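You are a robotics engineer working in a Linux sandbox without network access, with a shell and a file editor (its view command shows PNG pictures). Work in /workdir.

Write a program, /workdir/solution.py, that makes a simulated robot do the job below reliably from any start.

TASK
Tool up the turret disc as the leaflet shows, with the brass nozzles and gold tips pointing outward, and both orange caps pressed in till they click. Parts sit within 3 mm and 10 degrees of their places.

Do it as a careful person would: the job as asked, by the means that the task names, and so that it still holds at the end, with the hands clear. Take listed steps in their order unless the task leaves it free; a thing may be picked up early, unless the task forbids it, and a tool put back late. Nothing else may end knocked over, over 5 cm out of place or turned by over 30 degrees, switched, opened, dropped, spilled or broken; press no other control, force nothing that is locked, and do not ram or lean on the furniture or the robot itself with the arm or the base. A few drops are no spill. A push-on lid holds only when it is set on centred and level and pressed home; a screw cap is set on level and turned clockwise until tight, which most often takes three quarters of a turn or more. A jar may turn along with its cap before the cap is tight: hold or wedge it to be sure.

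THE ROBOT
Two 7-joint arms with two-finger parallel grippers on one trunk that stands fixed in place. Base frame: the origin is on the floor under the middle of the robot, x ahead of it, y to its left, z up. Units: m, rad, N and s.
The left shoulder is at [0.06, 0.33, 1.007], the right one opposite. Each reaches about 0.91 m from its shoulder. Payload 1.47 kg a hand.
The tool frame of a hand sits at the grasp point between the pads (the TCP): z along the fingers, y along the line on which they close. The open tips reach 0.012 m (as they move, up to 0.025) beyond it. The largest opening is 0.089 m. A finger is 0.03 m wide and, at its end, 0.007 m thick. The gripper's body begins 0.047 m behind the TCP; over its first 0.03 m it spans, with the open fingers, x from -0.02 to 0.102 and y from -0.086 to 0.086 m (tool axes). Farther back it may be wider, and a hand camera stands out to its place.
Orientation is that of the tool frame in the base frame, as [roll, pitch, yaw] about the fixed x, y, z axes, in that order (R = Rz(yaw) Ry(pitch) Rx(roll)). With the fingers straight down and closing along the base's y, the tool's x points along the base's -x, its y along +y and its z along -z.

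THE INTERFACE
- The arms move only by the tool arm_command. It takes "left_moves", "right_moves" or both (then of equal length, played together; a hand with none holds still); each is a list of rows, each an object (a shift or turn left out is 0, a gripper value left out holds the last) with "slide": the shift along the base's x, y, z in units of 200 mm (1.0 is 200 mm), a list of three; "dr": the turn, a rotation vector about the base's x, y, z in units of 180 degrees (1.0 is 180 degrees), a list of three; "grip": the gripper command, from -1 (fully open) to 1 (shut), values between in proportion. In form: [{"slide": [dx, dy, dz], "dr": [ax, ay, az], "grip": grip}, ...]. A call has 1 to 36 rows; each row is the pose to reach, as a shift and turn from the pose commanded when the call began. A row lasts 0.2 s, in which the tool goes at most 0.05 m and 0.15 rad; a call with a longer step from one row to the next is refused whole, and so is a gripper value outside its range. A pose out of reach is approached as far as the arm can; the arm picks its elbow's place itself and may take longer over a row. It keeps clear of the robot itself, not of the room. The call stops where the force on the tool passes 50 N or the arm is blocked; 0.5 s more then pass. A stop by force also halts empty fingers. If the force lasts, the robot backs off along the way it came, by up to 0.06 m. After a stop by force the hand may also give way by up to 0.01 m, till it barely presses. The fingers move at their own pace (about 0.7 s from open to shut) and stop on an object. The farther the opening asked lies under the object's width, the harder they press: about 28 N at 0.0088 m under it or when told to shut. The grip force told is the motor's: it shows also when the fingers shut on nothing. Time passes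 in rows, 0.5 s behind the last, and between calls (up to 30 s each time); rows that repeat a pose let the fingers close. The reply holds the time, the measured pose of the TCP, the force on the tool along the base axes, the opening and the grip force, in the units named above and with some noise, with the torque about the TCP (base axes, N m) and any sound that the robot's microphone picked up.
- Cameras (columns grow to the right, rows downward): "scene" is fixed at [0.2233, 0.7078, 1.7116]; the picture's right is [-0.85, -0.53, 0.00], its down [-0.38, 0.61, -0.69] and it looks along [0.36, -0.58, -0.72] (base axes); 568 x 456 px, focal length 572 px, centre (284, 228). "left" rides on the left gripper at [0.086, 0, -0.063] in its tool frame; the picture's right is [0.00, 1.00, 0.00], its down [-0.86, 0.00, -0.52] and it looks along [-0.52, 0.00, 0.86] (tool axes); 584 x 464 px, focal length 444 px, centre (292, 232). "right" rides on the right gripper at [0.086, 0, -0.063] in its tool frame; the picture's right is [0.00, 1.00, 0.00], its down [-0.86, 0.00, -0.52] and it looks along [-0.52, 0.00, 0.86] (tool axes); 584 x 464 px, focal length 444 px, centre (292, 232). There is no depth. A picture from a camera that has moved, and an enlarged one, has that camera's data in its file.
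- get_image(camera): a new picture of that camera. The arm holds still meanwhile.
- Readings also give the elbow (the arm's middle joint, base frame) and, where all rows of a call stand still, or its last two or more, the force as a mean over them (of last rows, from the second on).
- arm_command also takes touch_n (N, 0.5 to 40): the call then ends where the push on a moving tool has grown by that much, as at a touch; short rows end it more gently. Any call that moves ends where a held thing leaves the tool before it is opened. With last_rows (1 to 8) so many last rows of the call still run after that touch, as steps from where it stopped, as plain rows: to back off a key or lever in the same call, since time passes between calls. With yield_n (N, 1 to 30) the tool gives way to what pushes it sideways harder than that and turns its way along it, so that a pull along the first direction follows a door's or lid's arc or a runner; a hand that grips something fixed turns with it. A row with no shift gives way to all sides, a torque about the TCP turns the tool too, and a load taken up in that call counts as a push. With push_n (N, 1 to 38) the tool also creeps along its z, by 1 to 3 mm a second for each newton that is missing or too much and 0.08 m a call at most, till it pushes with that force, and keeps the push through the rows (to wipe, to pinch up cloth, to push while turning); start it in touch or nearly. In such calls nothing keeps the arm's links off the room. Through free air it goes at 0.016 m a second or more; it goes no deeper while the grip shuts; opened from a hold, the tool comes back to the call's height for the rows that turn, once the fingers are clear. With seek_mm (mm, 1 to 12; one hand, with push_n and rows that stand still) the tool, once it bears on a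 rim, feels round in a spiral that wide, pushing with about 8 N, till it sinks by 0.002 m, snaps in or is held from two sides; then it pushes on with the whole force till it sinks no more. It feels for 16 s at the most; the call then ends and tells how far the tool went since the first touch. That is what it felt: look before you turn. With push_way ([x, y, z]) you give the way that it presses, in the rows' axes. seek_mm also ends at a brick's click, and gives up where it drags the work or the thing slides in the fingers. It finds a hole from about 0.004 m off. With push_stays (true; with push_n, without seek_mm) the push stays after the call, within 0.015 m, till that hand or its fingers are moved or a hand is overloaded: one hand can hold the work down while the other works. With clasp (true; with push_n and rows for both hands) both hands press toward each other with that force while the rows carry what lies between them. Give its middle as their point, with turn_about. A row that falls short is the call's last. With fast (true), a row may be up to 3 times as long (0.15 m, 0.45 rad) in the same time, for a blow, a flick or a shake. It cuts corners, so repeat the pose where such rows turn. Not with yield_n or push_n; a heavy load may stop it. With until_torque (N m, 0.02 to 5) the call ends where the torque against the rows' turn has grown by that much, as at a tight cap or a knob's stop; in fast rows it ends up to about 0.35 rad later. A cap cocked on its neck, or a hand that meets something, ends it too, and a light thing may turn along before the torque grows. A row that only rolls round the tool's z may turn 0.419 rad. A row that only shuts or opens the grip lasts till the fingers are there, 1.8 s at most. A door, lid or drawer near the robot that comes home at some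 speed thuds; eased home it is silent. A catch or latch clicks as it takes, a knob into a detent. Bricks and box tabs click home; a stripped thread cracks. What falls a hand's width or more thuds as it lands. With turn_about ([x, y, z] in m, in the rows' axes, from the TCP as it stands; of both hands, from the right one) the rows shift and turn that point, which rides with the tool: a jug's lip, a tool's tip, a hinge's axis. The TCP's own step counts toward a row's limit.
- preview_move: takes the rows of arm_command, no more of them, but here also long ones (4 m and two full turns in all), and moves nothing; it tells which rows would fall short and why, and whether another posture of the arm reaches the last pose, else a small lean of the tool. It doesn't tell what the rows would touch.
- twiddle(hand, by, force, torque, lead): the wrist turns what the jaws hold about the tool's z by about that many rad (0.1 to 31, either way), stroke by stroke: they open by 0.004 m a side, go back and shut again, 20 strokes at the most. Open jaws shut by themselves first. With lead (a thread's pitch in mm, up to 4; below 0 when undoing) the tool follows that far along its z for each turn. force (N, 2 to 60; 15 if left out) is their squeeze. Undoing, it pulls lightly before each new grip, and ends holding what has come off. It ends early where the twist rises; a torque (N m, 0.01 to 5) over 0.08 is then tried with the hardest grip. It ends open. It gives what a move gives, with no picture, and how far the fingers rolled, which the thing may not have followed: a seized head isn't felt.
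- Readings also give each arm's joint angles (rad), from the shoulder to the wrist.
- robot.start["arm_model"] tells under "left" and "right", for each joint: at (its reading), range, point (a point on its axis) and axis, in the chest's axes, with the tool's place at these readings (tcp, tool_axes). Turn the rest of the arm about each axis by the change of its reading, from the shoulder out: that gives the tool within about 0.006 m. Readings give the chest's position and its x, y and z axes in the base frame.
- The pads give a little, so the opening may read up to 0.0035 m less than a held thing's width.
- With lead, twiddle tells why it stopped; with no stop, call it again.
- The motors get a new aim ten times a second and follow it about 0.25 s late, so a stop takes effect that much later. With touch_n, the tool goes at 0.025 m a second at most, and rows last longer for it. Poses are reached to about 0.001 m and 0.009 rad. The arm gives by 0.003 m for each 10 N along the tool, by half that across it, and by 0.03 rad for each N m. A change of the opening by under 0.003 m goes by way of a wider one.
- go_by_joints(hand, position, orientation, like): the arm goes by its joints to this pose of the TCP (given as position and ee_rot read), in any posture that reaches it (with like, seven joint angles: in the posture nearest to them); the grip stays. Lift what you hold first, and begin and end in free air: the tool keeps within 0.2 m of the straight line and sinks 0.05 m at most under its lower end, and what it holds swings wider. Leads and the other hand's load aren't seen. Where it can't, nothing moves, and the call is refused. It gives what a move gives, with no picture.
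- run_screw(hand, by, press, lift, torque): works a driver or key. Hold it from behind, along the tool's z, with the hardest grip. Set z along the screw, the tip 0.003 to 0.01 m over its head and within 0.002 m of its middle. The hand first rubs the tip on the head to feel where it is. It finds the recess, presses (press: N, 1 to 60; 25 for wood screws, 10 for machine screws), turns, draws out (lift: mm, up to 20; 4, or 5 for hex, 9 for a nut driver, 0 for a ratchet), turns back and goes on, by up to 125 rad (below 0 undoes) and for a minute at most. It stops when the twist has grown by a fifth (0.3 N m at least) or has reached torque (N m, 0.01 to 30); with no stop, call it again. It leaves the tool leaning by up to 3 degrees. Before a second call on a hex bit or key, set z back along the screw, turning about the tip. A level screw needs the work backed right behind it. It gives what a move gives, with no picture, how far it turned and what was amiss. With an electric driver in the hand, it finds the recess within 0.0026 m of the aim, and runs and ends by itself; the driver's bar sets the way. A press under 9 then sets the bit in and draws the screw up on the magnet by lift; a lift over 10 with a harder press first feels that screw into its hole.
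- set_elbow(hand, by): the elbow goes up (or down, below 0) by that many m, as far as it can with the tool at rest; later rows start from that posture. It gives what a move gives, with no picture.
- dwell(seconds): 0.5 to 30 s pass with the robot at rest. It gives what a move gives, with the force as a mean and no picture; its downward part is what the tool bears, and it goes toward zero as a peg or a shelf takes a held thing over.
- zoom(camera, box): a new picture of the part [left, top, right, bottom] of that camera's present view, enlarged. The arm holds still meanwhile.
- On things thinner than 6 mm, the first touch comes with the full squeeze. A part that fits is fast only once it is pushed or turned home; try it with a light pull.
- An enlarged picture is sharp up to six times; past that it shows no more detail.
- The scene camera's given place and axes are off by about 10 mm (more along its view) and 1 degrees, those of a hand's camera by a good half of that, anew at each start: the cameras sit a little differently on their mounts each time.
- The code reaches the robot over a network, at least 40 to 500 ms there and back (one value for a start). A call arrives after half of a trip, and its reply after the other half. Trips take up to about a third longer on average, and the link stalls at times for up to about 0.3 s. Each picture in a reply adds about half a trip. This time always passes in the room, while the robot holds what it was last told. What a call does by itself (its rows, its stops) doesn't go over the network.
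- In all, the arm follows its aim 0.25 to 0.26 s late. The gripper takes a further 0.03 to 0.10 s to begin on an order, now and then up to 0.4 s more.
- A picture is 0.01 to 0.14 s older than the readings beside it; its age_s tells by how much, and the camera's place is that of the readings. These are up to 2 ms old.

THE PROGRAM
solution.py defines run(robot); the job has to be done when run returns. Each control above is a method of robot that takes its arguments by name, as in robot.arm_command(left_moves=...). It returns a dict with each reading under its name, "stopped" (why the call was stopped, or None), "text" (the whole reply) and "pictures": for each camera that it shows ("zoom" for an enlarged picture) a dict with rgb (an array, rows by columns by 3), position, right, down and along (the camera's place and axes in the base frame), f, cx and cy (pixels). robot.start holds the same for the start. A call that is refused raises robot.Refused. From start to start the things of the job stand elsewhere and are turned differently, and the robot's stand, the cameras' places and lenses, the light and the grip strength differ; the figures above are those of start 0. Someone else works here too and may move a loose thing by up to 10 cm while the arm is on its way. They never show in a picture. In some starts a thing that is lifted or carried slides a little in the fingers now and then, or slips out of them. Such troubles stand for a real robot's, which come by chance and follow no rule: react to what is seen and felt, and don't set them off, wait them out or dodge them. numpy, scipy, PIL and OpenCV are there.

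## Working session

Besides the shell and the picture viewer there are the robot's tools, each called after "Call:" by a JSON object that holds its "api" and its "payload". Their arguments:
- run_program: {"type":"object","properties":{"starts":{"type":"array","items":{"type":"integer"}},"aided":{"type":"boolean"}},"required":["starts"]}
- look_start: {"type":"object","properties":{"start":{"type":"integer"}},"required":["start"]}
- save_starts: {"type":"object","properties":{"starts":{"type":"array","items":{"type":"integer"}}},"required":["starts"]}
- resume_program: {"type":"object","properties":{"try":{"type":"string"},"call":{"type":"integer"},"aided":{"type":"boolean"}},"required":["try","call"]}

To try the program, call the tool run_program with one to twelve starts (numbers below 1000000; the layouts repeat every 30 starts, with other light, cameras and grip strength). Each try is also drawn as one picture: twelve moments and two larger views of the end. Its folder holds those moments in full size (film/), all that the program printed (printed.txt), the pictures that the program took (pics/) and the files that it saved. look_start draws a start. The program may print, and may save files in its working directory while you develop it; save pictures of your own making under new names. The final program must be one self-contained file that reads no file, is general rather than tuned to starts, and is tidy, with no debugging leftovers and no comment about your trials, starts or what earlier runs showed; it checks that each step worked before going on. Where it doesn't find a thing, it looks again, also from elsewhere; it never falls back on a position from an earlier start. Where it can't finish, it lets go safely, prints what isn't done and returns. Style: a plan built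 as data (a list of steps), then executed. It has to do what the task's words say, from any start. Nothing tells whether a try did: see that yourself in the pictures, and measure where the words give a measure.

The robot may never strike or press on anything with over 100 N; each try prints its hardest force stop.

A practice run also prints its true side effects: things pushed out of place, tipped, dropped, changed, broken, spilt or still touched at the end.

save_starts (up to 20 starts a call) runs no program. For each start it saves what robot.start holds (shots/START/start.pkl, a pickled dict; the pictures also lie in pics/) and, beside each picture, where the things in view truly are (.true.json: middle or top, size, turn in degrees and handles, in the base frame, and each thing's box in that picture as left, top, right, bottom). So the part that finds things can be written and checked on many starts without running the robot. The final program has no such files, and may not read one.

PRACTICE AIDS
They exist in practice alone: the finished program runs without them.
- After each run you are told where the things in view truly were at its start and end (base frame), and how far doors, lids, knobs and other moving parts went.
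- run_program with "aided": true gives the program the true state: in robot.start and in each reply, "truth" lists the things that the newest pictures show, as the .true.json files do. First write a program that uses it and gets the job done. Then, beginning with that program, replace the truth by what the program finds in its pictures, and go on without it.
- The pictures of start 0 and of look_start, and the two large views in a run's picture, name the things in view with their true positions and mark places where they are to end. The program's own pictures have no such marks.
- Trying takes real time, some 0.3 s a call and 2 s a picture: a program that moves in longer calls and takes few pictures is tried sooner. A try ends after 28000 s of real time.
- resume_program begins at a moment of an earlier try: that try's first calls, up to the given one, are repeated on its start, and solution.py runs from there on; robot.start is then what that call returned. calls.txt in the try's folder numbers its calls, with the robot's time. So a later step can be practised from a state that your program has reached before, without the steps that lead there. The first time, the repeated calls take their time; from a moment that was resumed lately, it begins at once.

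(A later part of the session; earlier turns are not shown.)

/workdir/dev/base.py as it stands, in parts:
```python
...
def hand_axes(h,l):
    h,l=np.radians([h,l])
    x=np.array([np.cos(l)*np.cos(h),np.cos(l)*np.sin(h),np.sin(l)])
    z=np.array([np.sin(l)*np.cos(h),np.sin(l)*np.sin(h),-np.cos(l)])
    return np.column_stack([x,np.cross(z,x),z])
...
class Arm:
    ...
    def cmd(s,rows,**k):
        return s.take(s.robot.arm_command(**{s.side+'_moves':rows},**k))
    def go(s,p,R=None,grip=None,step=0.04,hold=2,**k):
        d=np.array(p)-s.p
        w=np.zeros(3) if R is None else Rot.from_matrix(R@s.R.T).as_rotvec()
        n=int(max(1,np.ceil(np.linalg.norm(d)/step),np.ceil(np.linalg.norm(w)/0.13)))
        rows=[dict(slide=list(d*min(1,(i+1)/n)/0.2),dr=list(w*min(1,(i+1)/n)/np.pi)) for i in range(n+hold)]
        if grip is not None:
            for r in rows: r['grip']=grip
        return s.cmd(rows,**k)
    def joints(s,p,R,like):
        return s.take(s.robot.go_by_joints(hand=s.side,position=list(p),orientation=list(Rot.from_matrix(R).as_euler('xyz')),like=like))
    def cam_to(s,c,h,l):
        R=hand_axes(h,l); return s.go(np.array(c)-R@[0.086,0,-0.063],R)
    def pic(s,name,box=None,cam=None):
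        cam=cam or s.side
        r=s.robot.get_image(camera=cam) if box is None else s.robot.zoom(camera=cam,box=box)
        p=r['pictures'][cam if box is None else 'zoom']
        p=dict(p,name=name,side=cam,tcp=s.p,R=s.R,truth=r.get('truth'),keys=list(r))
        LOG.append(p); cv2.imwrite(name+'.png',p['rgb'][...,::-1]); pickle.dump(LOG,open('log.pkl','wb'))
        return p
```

View /workdir/pics/m1.png

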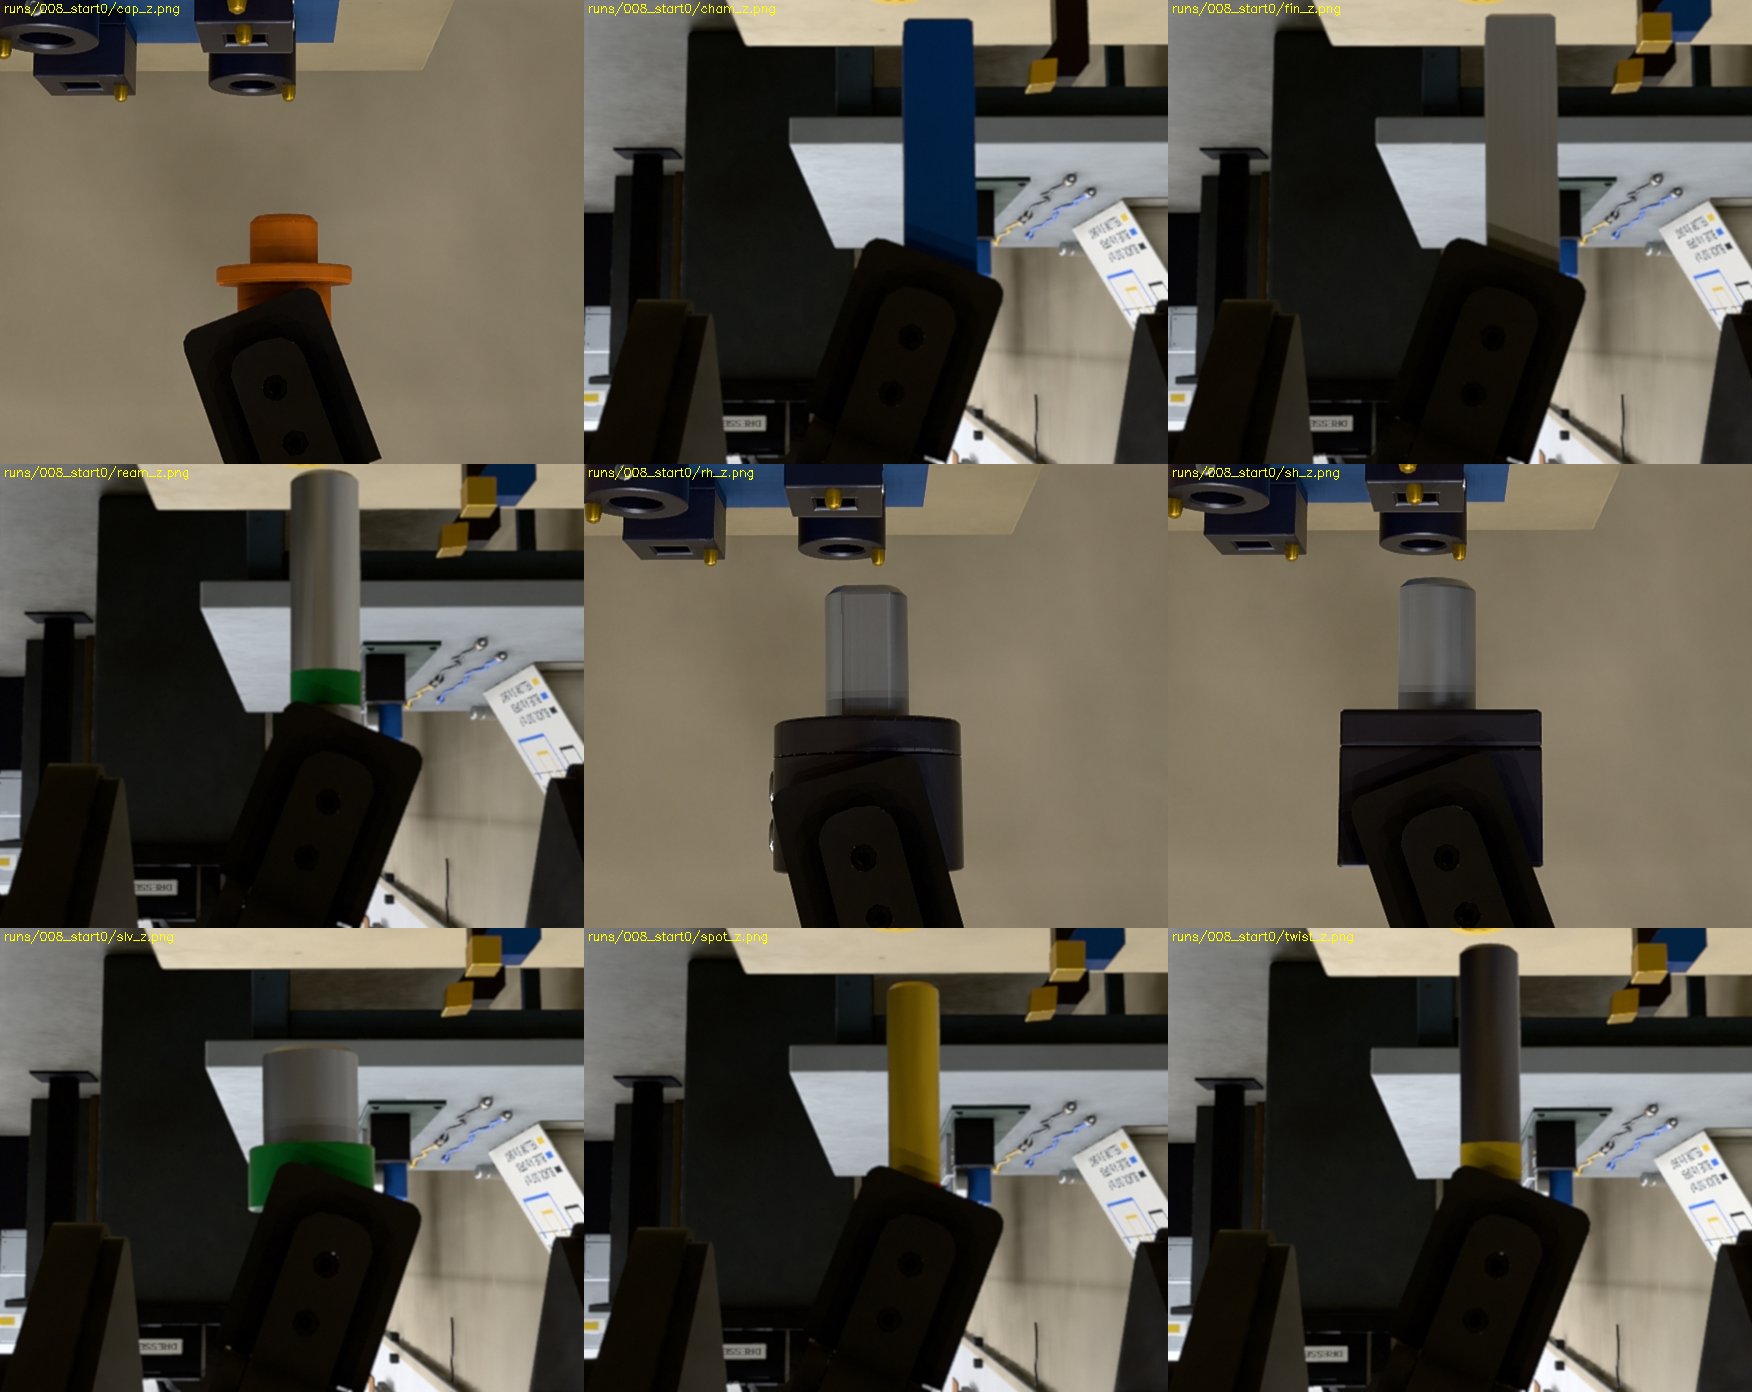

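View /workdir/pics/m2.png

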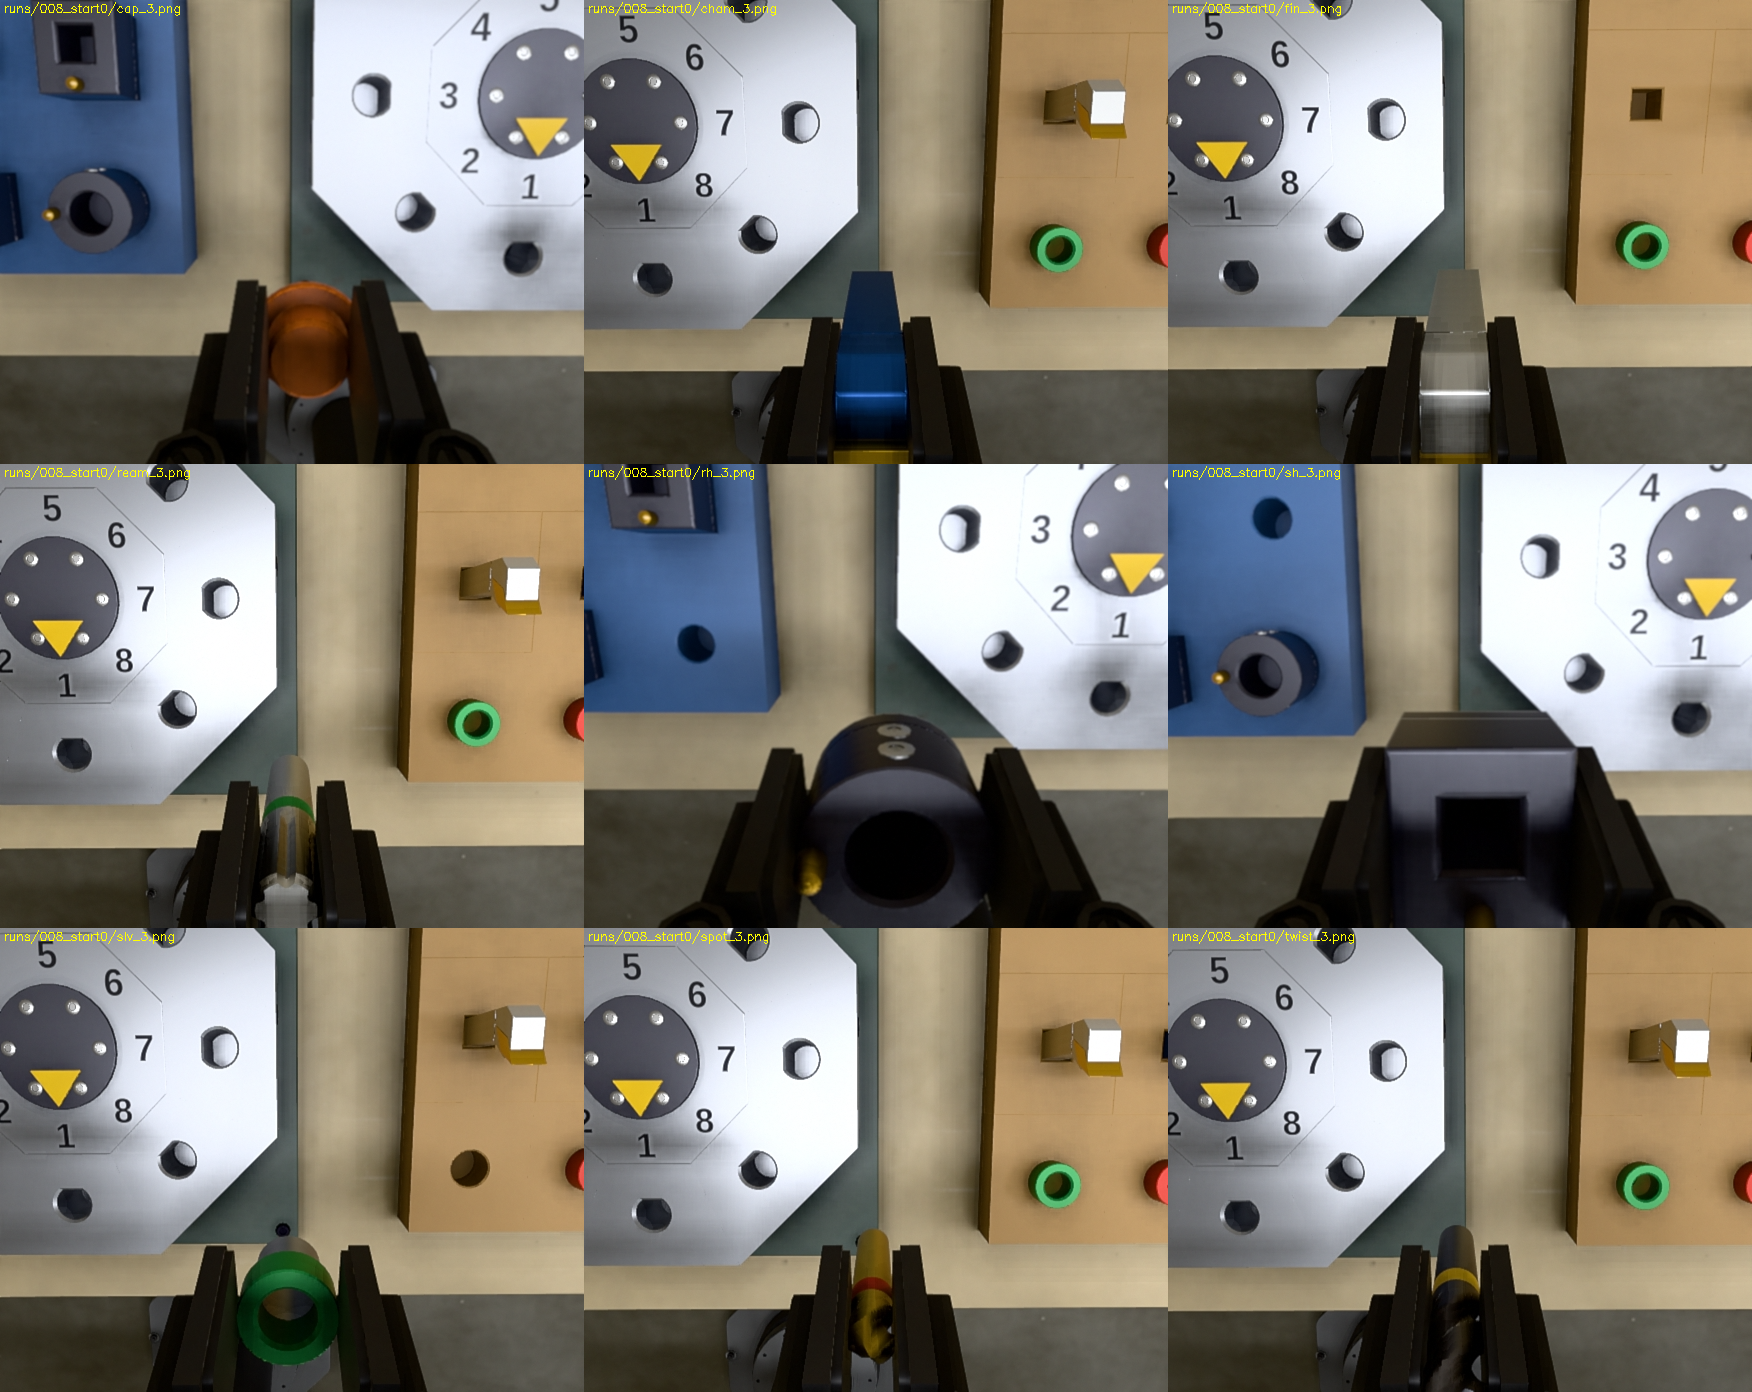

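```bash
cd /workdir; cat > dev/e5.py <<'E'
np.set_printoptions(precision=4,suppress=True,linewidth=200)
def G(w): return float(np.clip(1-2*w/0.089,-1,1))
def show(A,t,ref=None):
    r=A.r
    ex={k:v for k,v in r.items() if not any(k.startswith(a) for a in ('left','right','chest','time','text','stopped','pictures','truth','arm_model'))}
    print(t,'t',r['time'],'d' ,((A.p-ref)*1e3).round(1) if ref is not None else A.p,'F',A.f,'T',r[A.side+'_wrist_torque'],'gap',A.gap,r[A.side+'_grip_force'],'q7',A.q[[3,5,6]],(r['stopped'] or '')[:90],ex or '')
def path(A,p,h0,h1,l,grip=None):
    R0=A.R.copy(); d=np.array(p)-A.p
    n=int(max(np.ceil(np.linalg.norm(d)/0.035),np.ceil(abs(h1-h0)/7),3))
    l0=np.degrees(np.arcsin(A.R[2,0]))
    rows=[]
    for i in range(n+1):
        s=min(1,(i+1)/n); Rm=hand_axes(h0+(h1-h0)*s,l0+(l-l0)*s)
        rows.append(dict(slide=list(d*s/0.2),dr=list(Rot.from_matrix(Rm@R0.T).as_rotvec()/np.pi)))
        if grip is not None: rows[-1]['grip']=grip
    A.cmd(rows); A.h=h1
def st(k):
    a=np.radians(180-45*(k-1)); return np.array([0.66+0.09*np.cos(a),0.09*np.sin(a)])
def tr(A,name,near):
    q=A.pic(name)
    T=[t for t in (q['truth'] or []) if np.linalg.norm(np.array(t['centre'])-near)<0.11]
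    T.sort(key=lambda t:np.linalg.norm(np.array(t['centre'])-near))
    if T: print('    truth',T[0]['name'],((np.array(T[0]['centre'])-near)*1e3).round(1),T[0]['yaw'],T[0]['tilt'])
    else: print('    truth none')
def run(robot):
    L,R=Arm(robot,'left'),Arm(robot,'right')
    L.joints([0.5,0.36,1.05],hand_axes(0,20),[0,-0.2,0,1.9,0,1.0,0]);L.h=0
    R.joints([0.5,-0.36,1.05],hand_axes(0,20),[0,-0.2,0,1.9,0,1.0,0]);R.h=0
    # name x y low w back lean hp hq station dz(seat-home) depth centre
    jobs=[(L,[('A',0.5978,0.40,0.788,0.044,0.010,15,-20,-20,1,0.016,0.032,0.781),('E',0.6806,0.24,0.788,0.040,0.010,15,0,-45,2,0.016,0.032,0.781),('B',0.598,0.24,0.788,0.044,0.010,15,25,-20,4,0.016,0.032,0.781),
              ('D',0.5978,0.318,0.788,0.044,0.010,22,-90,0,5,0.016,0.032,0.781),('C',0.6827,0.32,0.788,0.044,0.010,22,15,-30,6,0.016,0.032,0.781),('F',0.6806,0.40,0.788,0.044,0.010,15,-90,-45,8,0.016,0.032,0.781),
              ('cap3',0.8,0.285,0.7645,0.022,0.008,18,0,-20,3,0.036,0.012,0.762),('cap7',0.8,0.355,0.7645,0.022,0.008,18,0,-30,7,0.036,0.012,0.762)]),
          (R,[('red',0.585,-0.32,0.7735,0.028,0.008,15,10,10,1,0.058,0.022,0.768),('yel',0.585,-0.395,0.7735,0.028,0.008,22,30,30,4,0.058,0.022,0.768),('grn',0.585,-0.245,0.7735,0.028,0.008,15,20,20,6,0.058,0.022,0.768),
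              ('spot',0.755,-0.245,0.792,0.012,0.008,15,0,20,1,0.058,0.038,0.785),('twist',0.755,-0.32,0.815,0.014,0.008,25,0,30,4,0.058,0.038,0.800),('ream',0.755,-0.395,0.808,0.016,0.008,18,0,20,6,0.058,0.038,0.793),
              ('rough',0.663,-0.395,0.806,0.016,0.008,10,0,-45,2,0.058,0.024,0.79),('cham',0.663,-0.32,0.806,0.016,0.008,10,0,45,8,0.058,0.024,0.79),('fin',0.663,-0.245,0.808,0.016,0.008,20,180,0,5,0.058,0.024,0.79)])]
    for A,parts in jobs:
        for name,x,y,low,w,back,l,hp,hq,k,dz,depth,cz in parts:
            print('==',name)
            Rp,Rq=hand_axes(hp,l),hand_axes(hq,l)
            c=np.array([x,y,cz]); p=np.array([x,y,low])-back*np.array([np.cos(np.radians(hp)),np.sin(np.radians(hp)),0])-Rp@[-0.015,0,0.025]
            off=Rp.T@(c-p); cq=np.r_[st(k),cz+dz]; q=cq-Rq@off
            zs=0.93 if A is L else 1.0
            if name=='fin':
                path(A,[0.6,p[1],0.93],A.h,90,l,grip=G(w+0.02)); path(A,[p[0],p[1],0.885],A.h,hp,l)
            else:
                path(A,[p[0],p[1],0.92],A.h,hp,l,grip=G(w+0.02))
            tr(A,name+'_0',c)
            A.go(p,Rp,step=0.02); show(A,' down',p)
            A.cmd([dict(grip=1)]*2); show(A,' shut',p)
            if name=='fin':
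                A.go(p+[0,0,0.035],step=0.01);show(A,' up',p); path(A,[0.6,-0.245,0.97],180,90,l);show(A,' turn',p)
                path(A,[0.7,-0.1,0.99],90,hq,l);path(A,q+[0,0,depth+0.01],hq,hq,l)
            else:
                A.go([p[0],p[1],q[2]+depth+0.055],step=0.015); show(A,' up',p); tr(A,name+'_1',A.p+A.R@off)
                path(A,q+[0,0,depth+0.055],hp,hq,l)
            A.go(q+[0,0,depth+0.005],Rq,step=0.015); show(A,' over',q); tr(A,name+'_2',A.p+A.R@off)
            A.go(q+[0,0,-0.006],step=0.004,hold=0,touch_n=8); show(A,' in',q)
            if A.p[2]-q[2]>0.004 and name[:3]!='cap':
                A.cmd([{}]*2,push_n=12,seek_mm=4,push_way=[0,0,-1]); show(A,' seek',q)
            if name[:3]=='cap':
                for f in (10,15):
                    A.go(A.p+[0,0,-0.010],step=0.002,hold=0,touch_n=f); show(A,' push',q)
            A.cmd([dict(grip=G(w+0.012))]*2); show(A,' open',q)
            A.go([A.p[0],A.p[1],zs if name!='fin' else 0.95],step=0.02); tr(A,name+'_3',cq)
        path(A,[0.5,0.36 if A is L else -0.36,1.05],A.h,0,20)
    L.cam_to([0.66,0,1.15],-20,31); q=L.pic('end')
    for t in q['truth']: print(t)
    path(L,[0.5,0.36,1.05],-20,0,20)
E
cat dev/base.py dev/e5.py > solution.py
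```

```text
(no output)
```

Call:
{"api": "run_program", "payload": {"starts": [0], "aided": true}}

```text
start 0: the program ran to its end; ended at 465 s after 239 calls; force stops 0; side effects: tu turner on the floor; picture: runs/009_start0/film.png
truly, at the start (base frame, m): round holder middle [0.597, 0.4, 0.781], turned -180.0 degrees; square holder middle [0.597, 0.318, 0.781], turned -90.0 degrees; round holder middle [0.598, 0.24, 0.781], turned 90.0 degrees; square holder middle [0.68, 0.4, 0.781], turned -180.0 degrees; round holder middle [0.682, 0.32, 0.781], turned 0.0 degrees; square holder middle [0.68, 0.24, 0.781], turned -180.0 degrees; red sleeve middle [0.585, -0.32, 0.768], turned -90.0 degrees; spot drill middle [0.755, -0.245, 0.785], turned -90.0 degrees; yellow sleeve middle [0.585, -0.395, 0.768], turned -90.0 degrees; twist drill middle [0.755, -0.32, 0.8], turned -90.0 degrees; green sleeve middle [0.585, -0.245, 0.768], turned -90.0 degrees; reamer middle [0.755, -0.395, 0.793], turned -90.0 degrees; roughing tool middle [0.663, -0.395, 0.79], turned -180.0 degrees; finishing tool middle [0.663, -0.245, 0.79], turned -180.0 degrees; chamfering tool middle [0.663, -0.32, 0.79], turned -180.0 degrees; blanking cap middle [0.8, 0.355, 0.762], turned 180.0 degrees
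truly, at the end (base frame, m): round holder middle [0.57, 0.0, 0.797], turned -179.0 degrees; square holder middle [0.752, 0.0, 0.797], turned 0.0 degrees; round holder middle [0.724, 0.063, 0.797], turned 45.0 degrees; square holder middle [0.595, -0.065, 0.797], turned -135.0 degrees; round holder middle [0.724, -0.063, 0.797], turned -46.0 degrees; square holder middle [0.595, 0.065, 0.797], turned 134.0 degrees; red sleeve middle [0.57, 0.0, 0.826], turned -89.0 degrees; spot drill middle [0.57, 0.0, 0.841], turned -70.0 degrees; yellow sleeve middle [0.723, 0.063, 0.826], turned -90.0 degrees; twist drill middle [0.724, 0.064, 0.856], turned -60.0 degrees; green sleeve middle [0.724, -0.063, 0.826], turned -89.0 degrees; reamer middle [0.724, -0.063, 0.849], turned -67.0 degrees; roughing tool middle [0.605, 0.059, 0.872], turned 136.0 degrees; finishing tool middle [0.959, 0.032, 0.754], turned 107.0 degrees; chamfering tool middle [0.271, -0.212, 0.009], turned -114.0 degrees; blanking cap middle [0.66, -0.09, 0.798], turned 150.0 degrees
t since the first touch': [-0.0007, -0.0045, -0.0017]}
 open t 453.0 d [-0.2 -4.4 21.5] F [0.2 0.8 0.5] T [0.0, -0.03, -0.02] gap 0.0284 0.1 q7 [0.984 0.96  0.581]  
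    truth square holder [  2.   0. -51.] 0.0 0
{'name': 'round holder', 'centre': [0.57, 0.0, 0.797], 'size': [0.044, 0.044, 0.066], 'yaw': -179.0, 'tilt': 0, 'foot_top_z': [0.764, 0.83]}
{'name': 'square holder', 'centre': [0.752, 0.0, 0.797], 'size': [0.044, 0.04, 0.066], 'yaw': 0.0, 'tilt': 0, 'foot_top_z': [0.764, 0.83]}
{'name': 'round holder', 'centre': [0.724, 0.063, 0.797], 'size': [0.044, 0.044, 0.066], 'yaw': 45.0, 'tilt': 0, 'foot_top_z': [0.764, 0.83]}
{'name': 'square holder', 'centre': [0.595, -0.065, 0.797], 'size': [0.044, 0.04, 0.066], 'yaw': -135.0, 'tilt': 0, 'foot_top_z': [0.764, 0.83]}
{'name': 'round holder', 'centre': [0.724, -0.063, 0.797], 'size': [0.044, 0.044, 0.066], 'yaw': -46.0, 'tilt': 0, 'foot_top_z': [0.764, 0.83]}
{'name': 'square holder', 'centre': [0.595, 0.065, 0.797], 'size': [0.044, 0.04, 0.066], 'yaw': 134.0, 'tilt': 0, 'foot_top_z': [0.764, 0.83]}
{'name': 'red sleeve', 'centre': [0.57, 0.0, 0.826], 'size': [0.028, 0.028, 0.036], 'yaw': -89.0, 'tilt': 0, 'foot_top_z': [0.808, 0.844]}
{'name': 'spot drill', 'centre': [0.57, 0.0, 0.841], 'size': [0.012, 0.012, 0.075], 'yaw': -70.0, 'tilt': 0, 'foot_top_z': [0.804, 0.879]}
{'name': 'yellow sleeve', 'centre': [0.723, 0.063, 0.826], 'size': [0.028, 0.028, 0.036], 'yaw': -90.0, 'tilt': 0, 'foot_top_z': [0.808, 0.844]}
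{'name': 'twist drill', 'centre': [0.724, 0.064, 0.856], 'size': [0.014, 0.014, 0.105], 'yaw': -60.0, 'tilt': 0, 'foot_top_z': [0.804, 0.909]}
{'name': 'green sleeve', 'centre': [0.724, -0.063, 0.826], 'size': [0.028, 0.028, 0.036], 'yaw': -89.0, 'tilt': 0, 'foot_top_z': [0.808, 0.844]}
{'name': 'reamer', 'centre': [0.724, -0.063, 0.849], 'size': [0.016, 0.016, 0.09], 'yaw': -67.0, 'tilt': 0, 'foot_top_z': [0.804, 0.894]}
{'name': 'roughing tool', 'centre': [0.605, 0.059, 0.872], 'size': [0.029, 0.017, 0.085], 'yaw': 136.0, 'tilt': 0, 'foot_top_z': [0.83, 0.915]}
{'name': 'finishing tool', 'centre': [0.959, 0.032, 0.754], 'size': [0.029, 0.017, 0.085], 'yaw': 107.0, 'tilt': 90, 'foot_top_z': [0.74, 0.769]}
{'name': 'chamfering tool', 'centre': [0.271, -0.212, 0.009], 'size': [0.029, 0.017, 0.085], 'yaw': -114.0, 'tilt': 80, 'foot_top_z': [-0.013, 0.031]}
{'name': 'blanking cap', 'centre': [0.66, -0.09, 0.798], 'size': [0.031, 0.031, 0.028], 'yaw': 150.0, 'tilt': 0, 'foot_top_z': [0.784, 0.812]}
```

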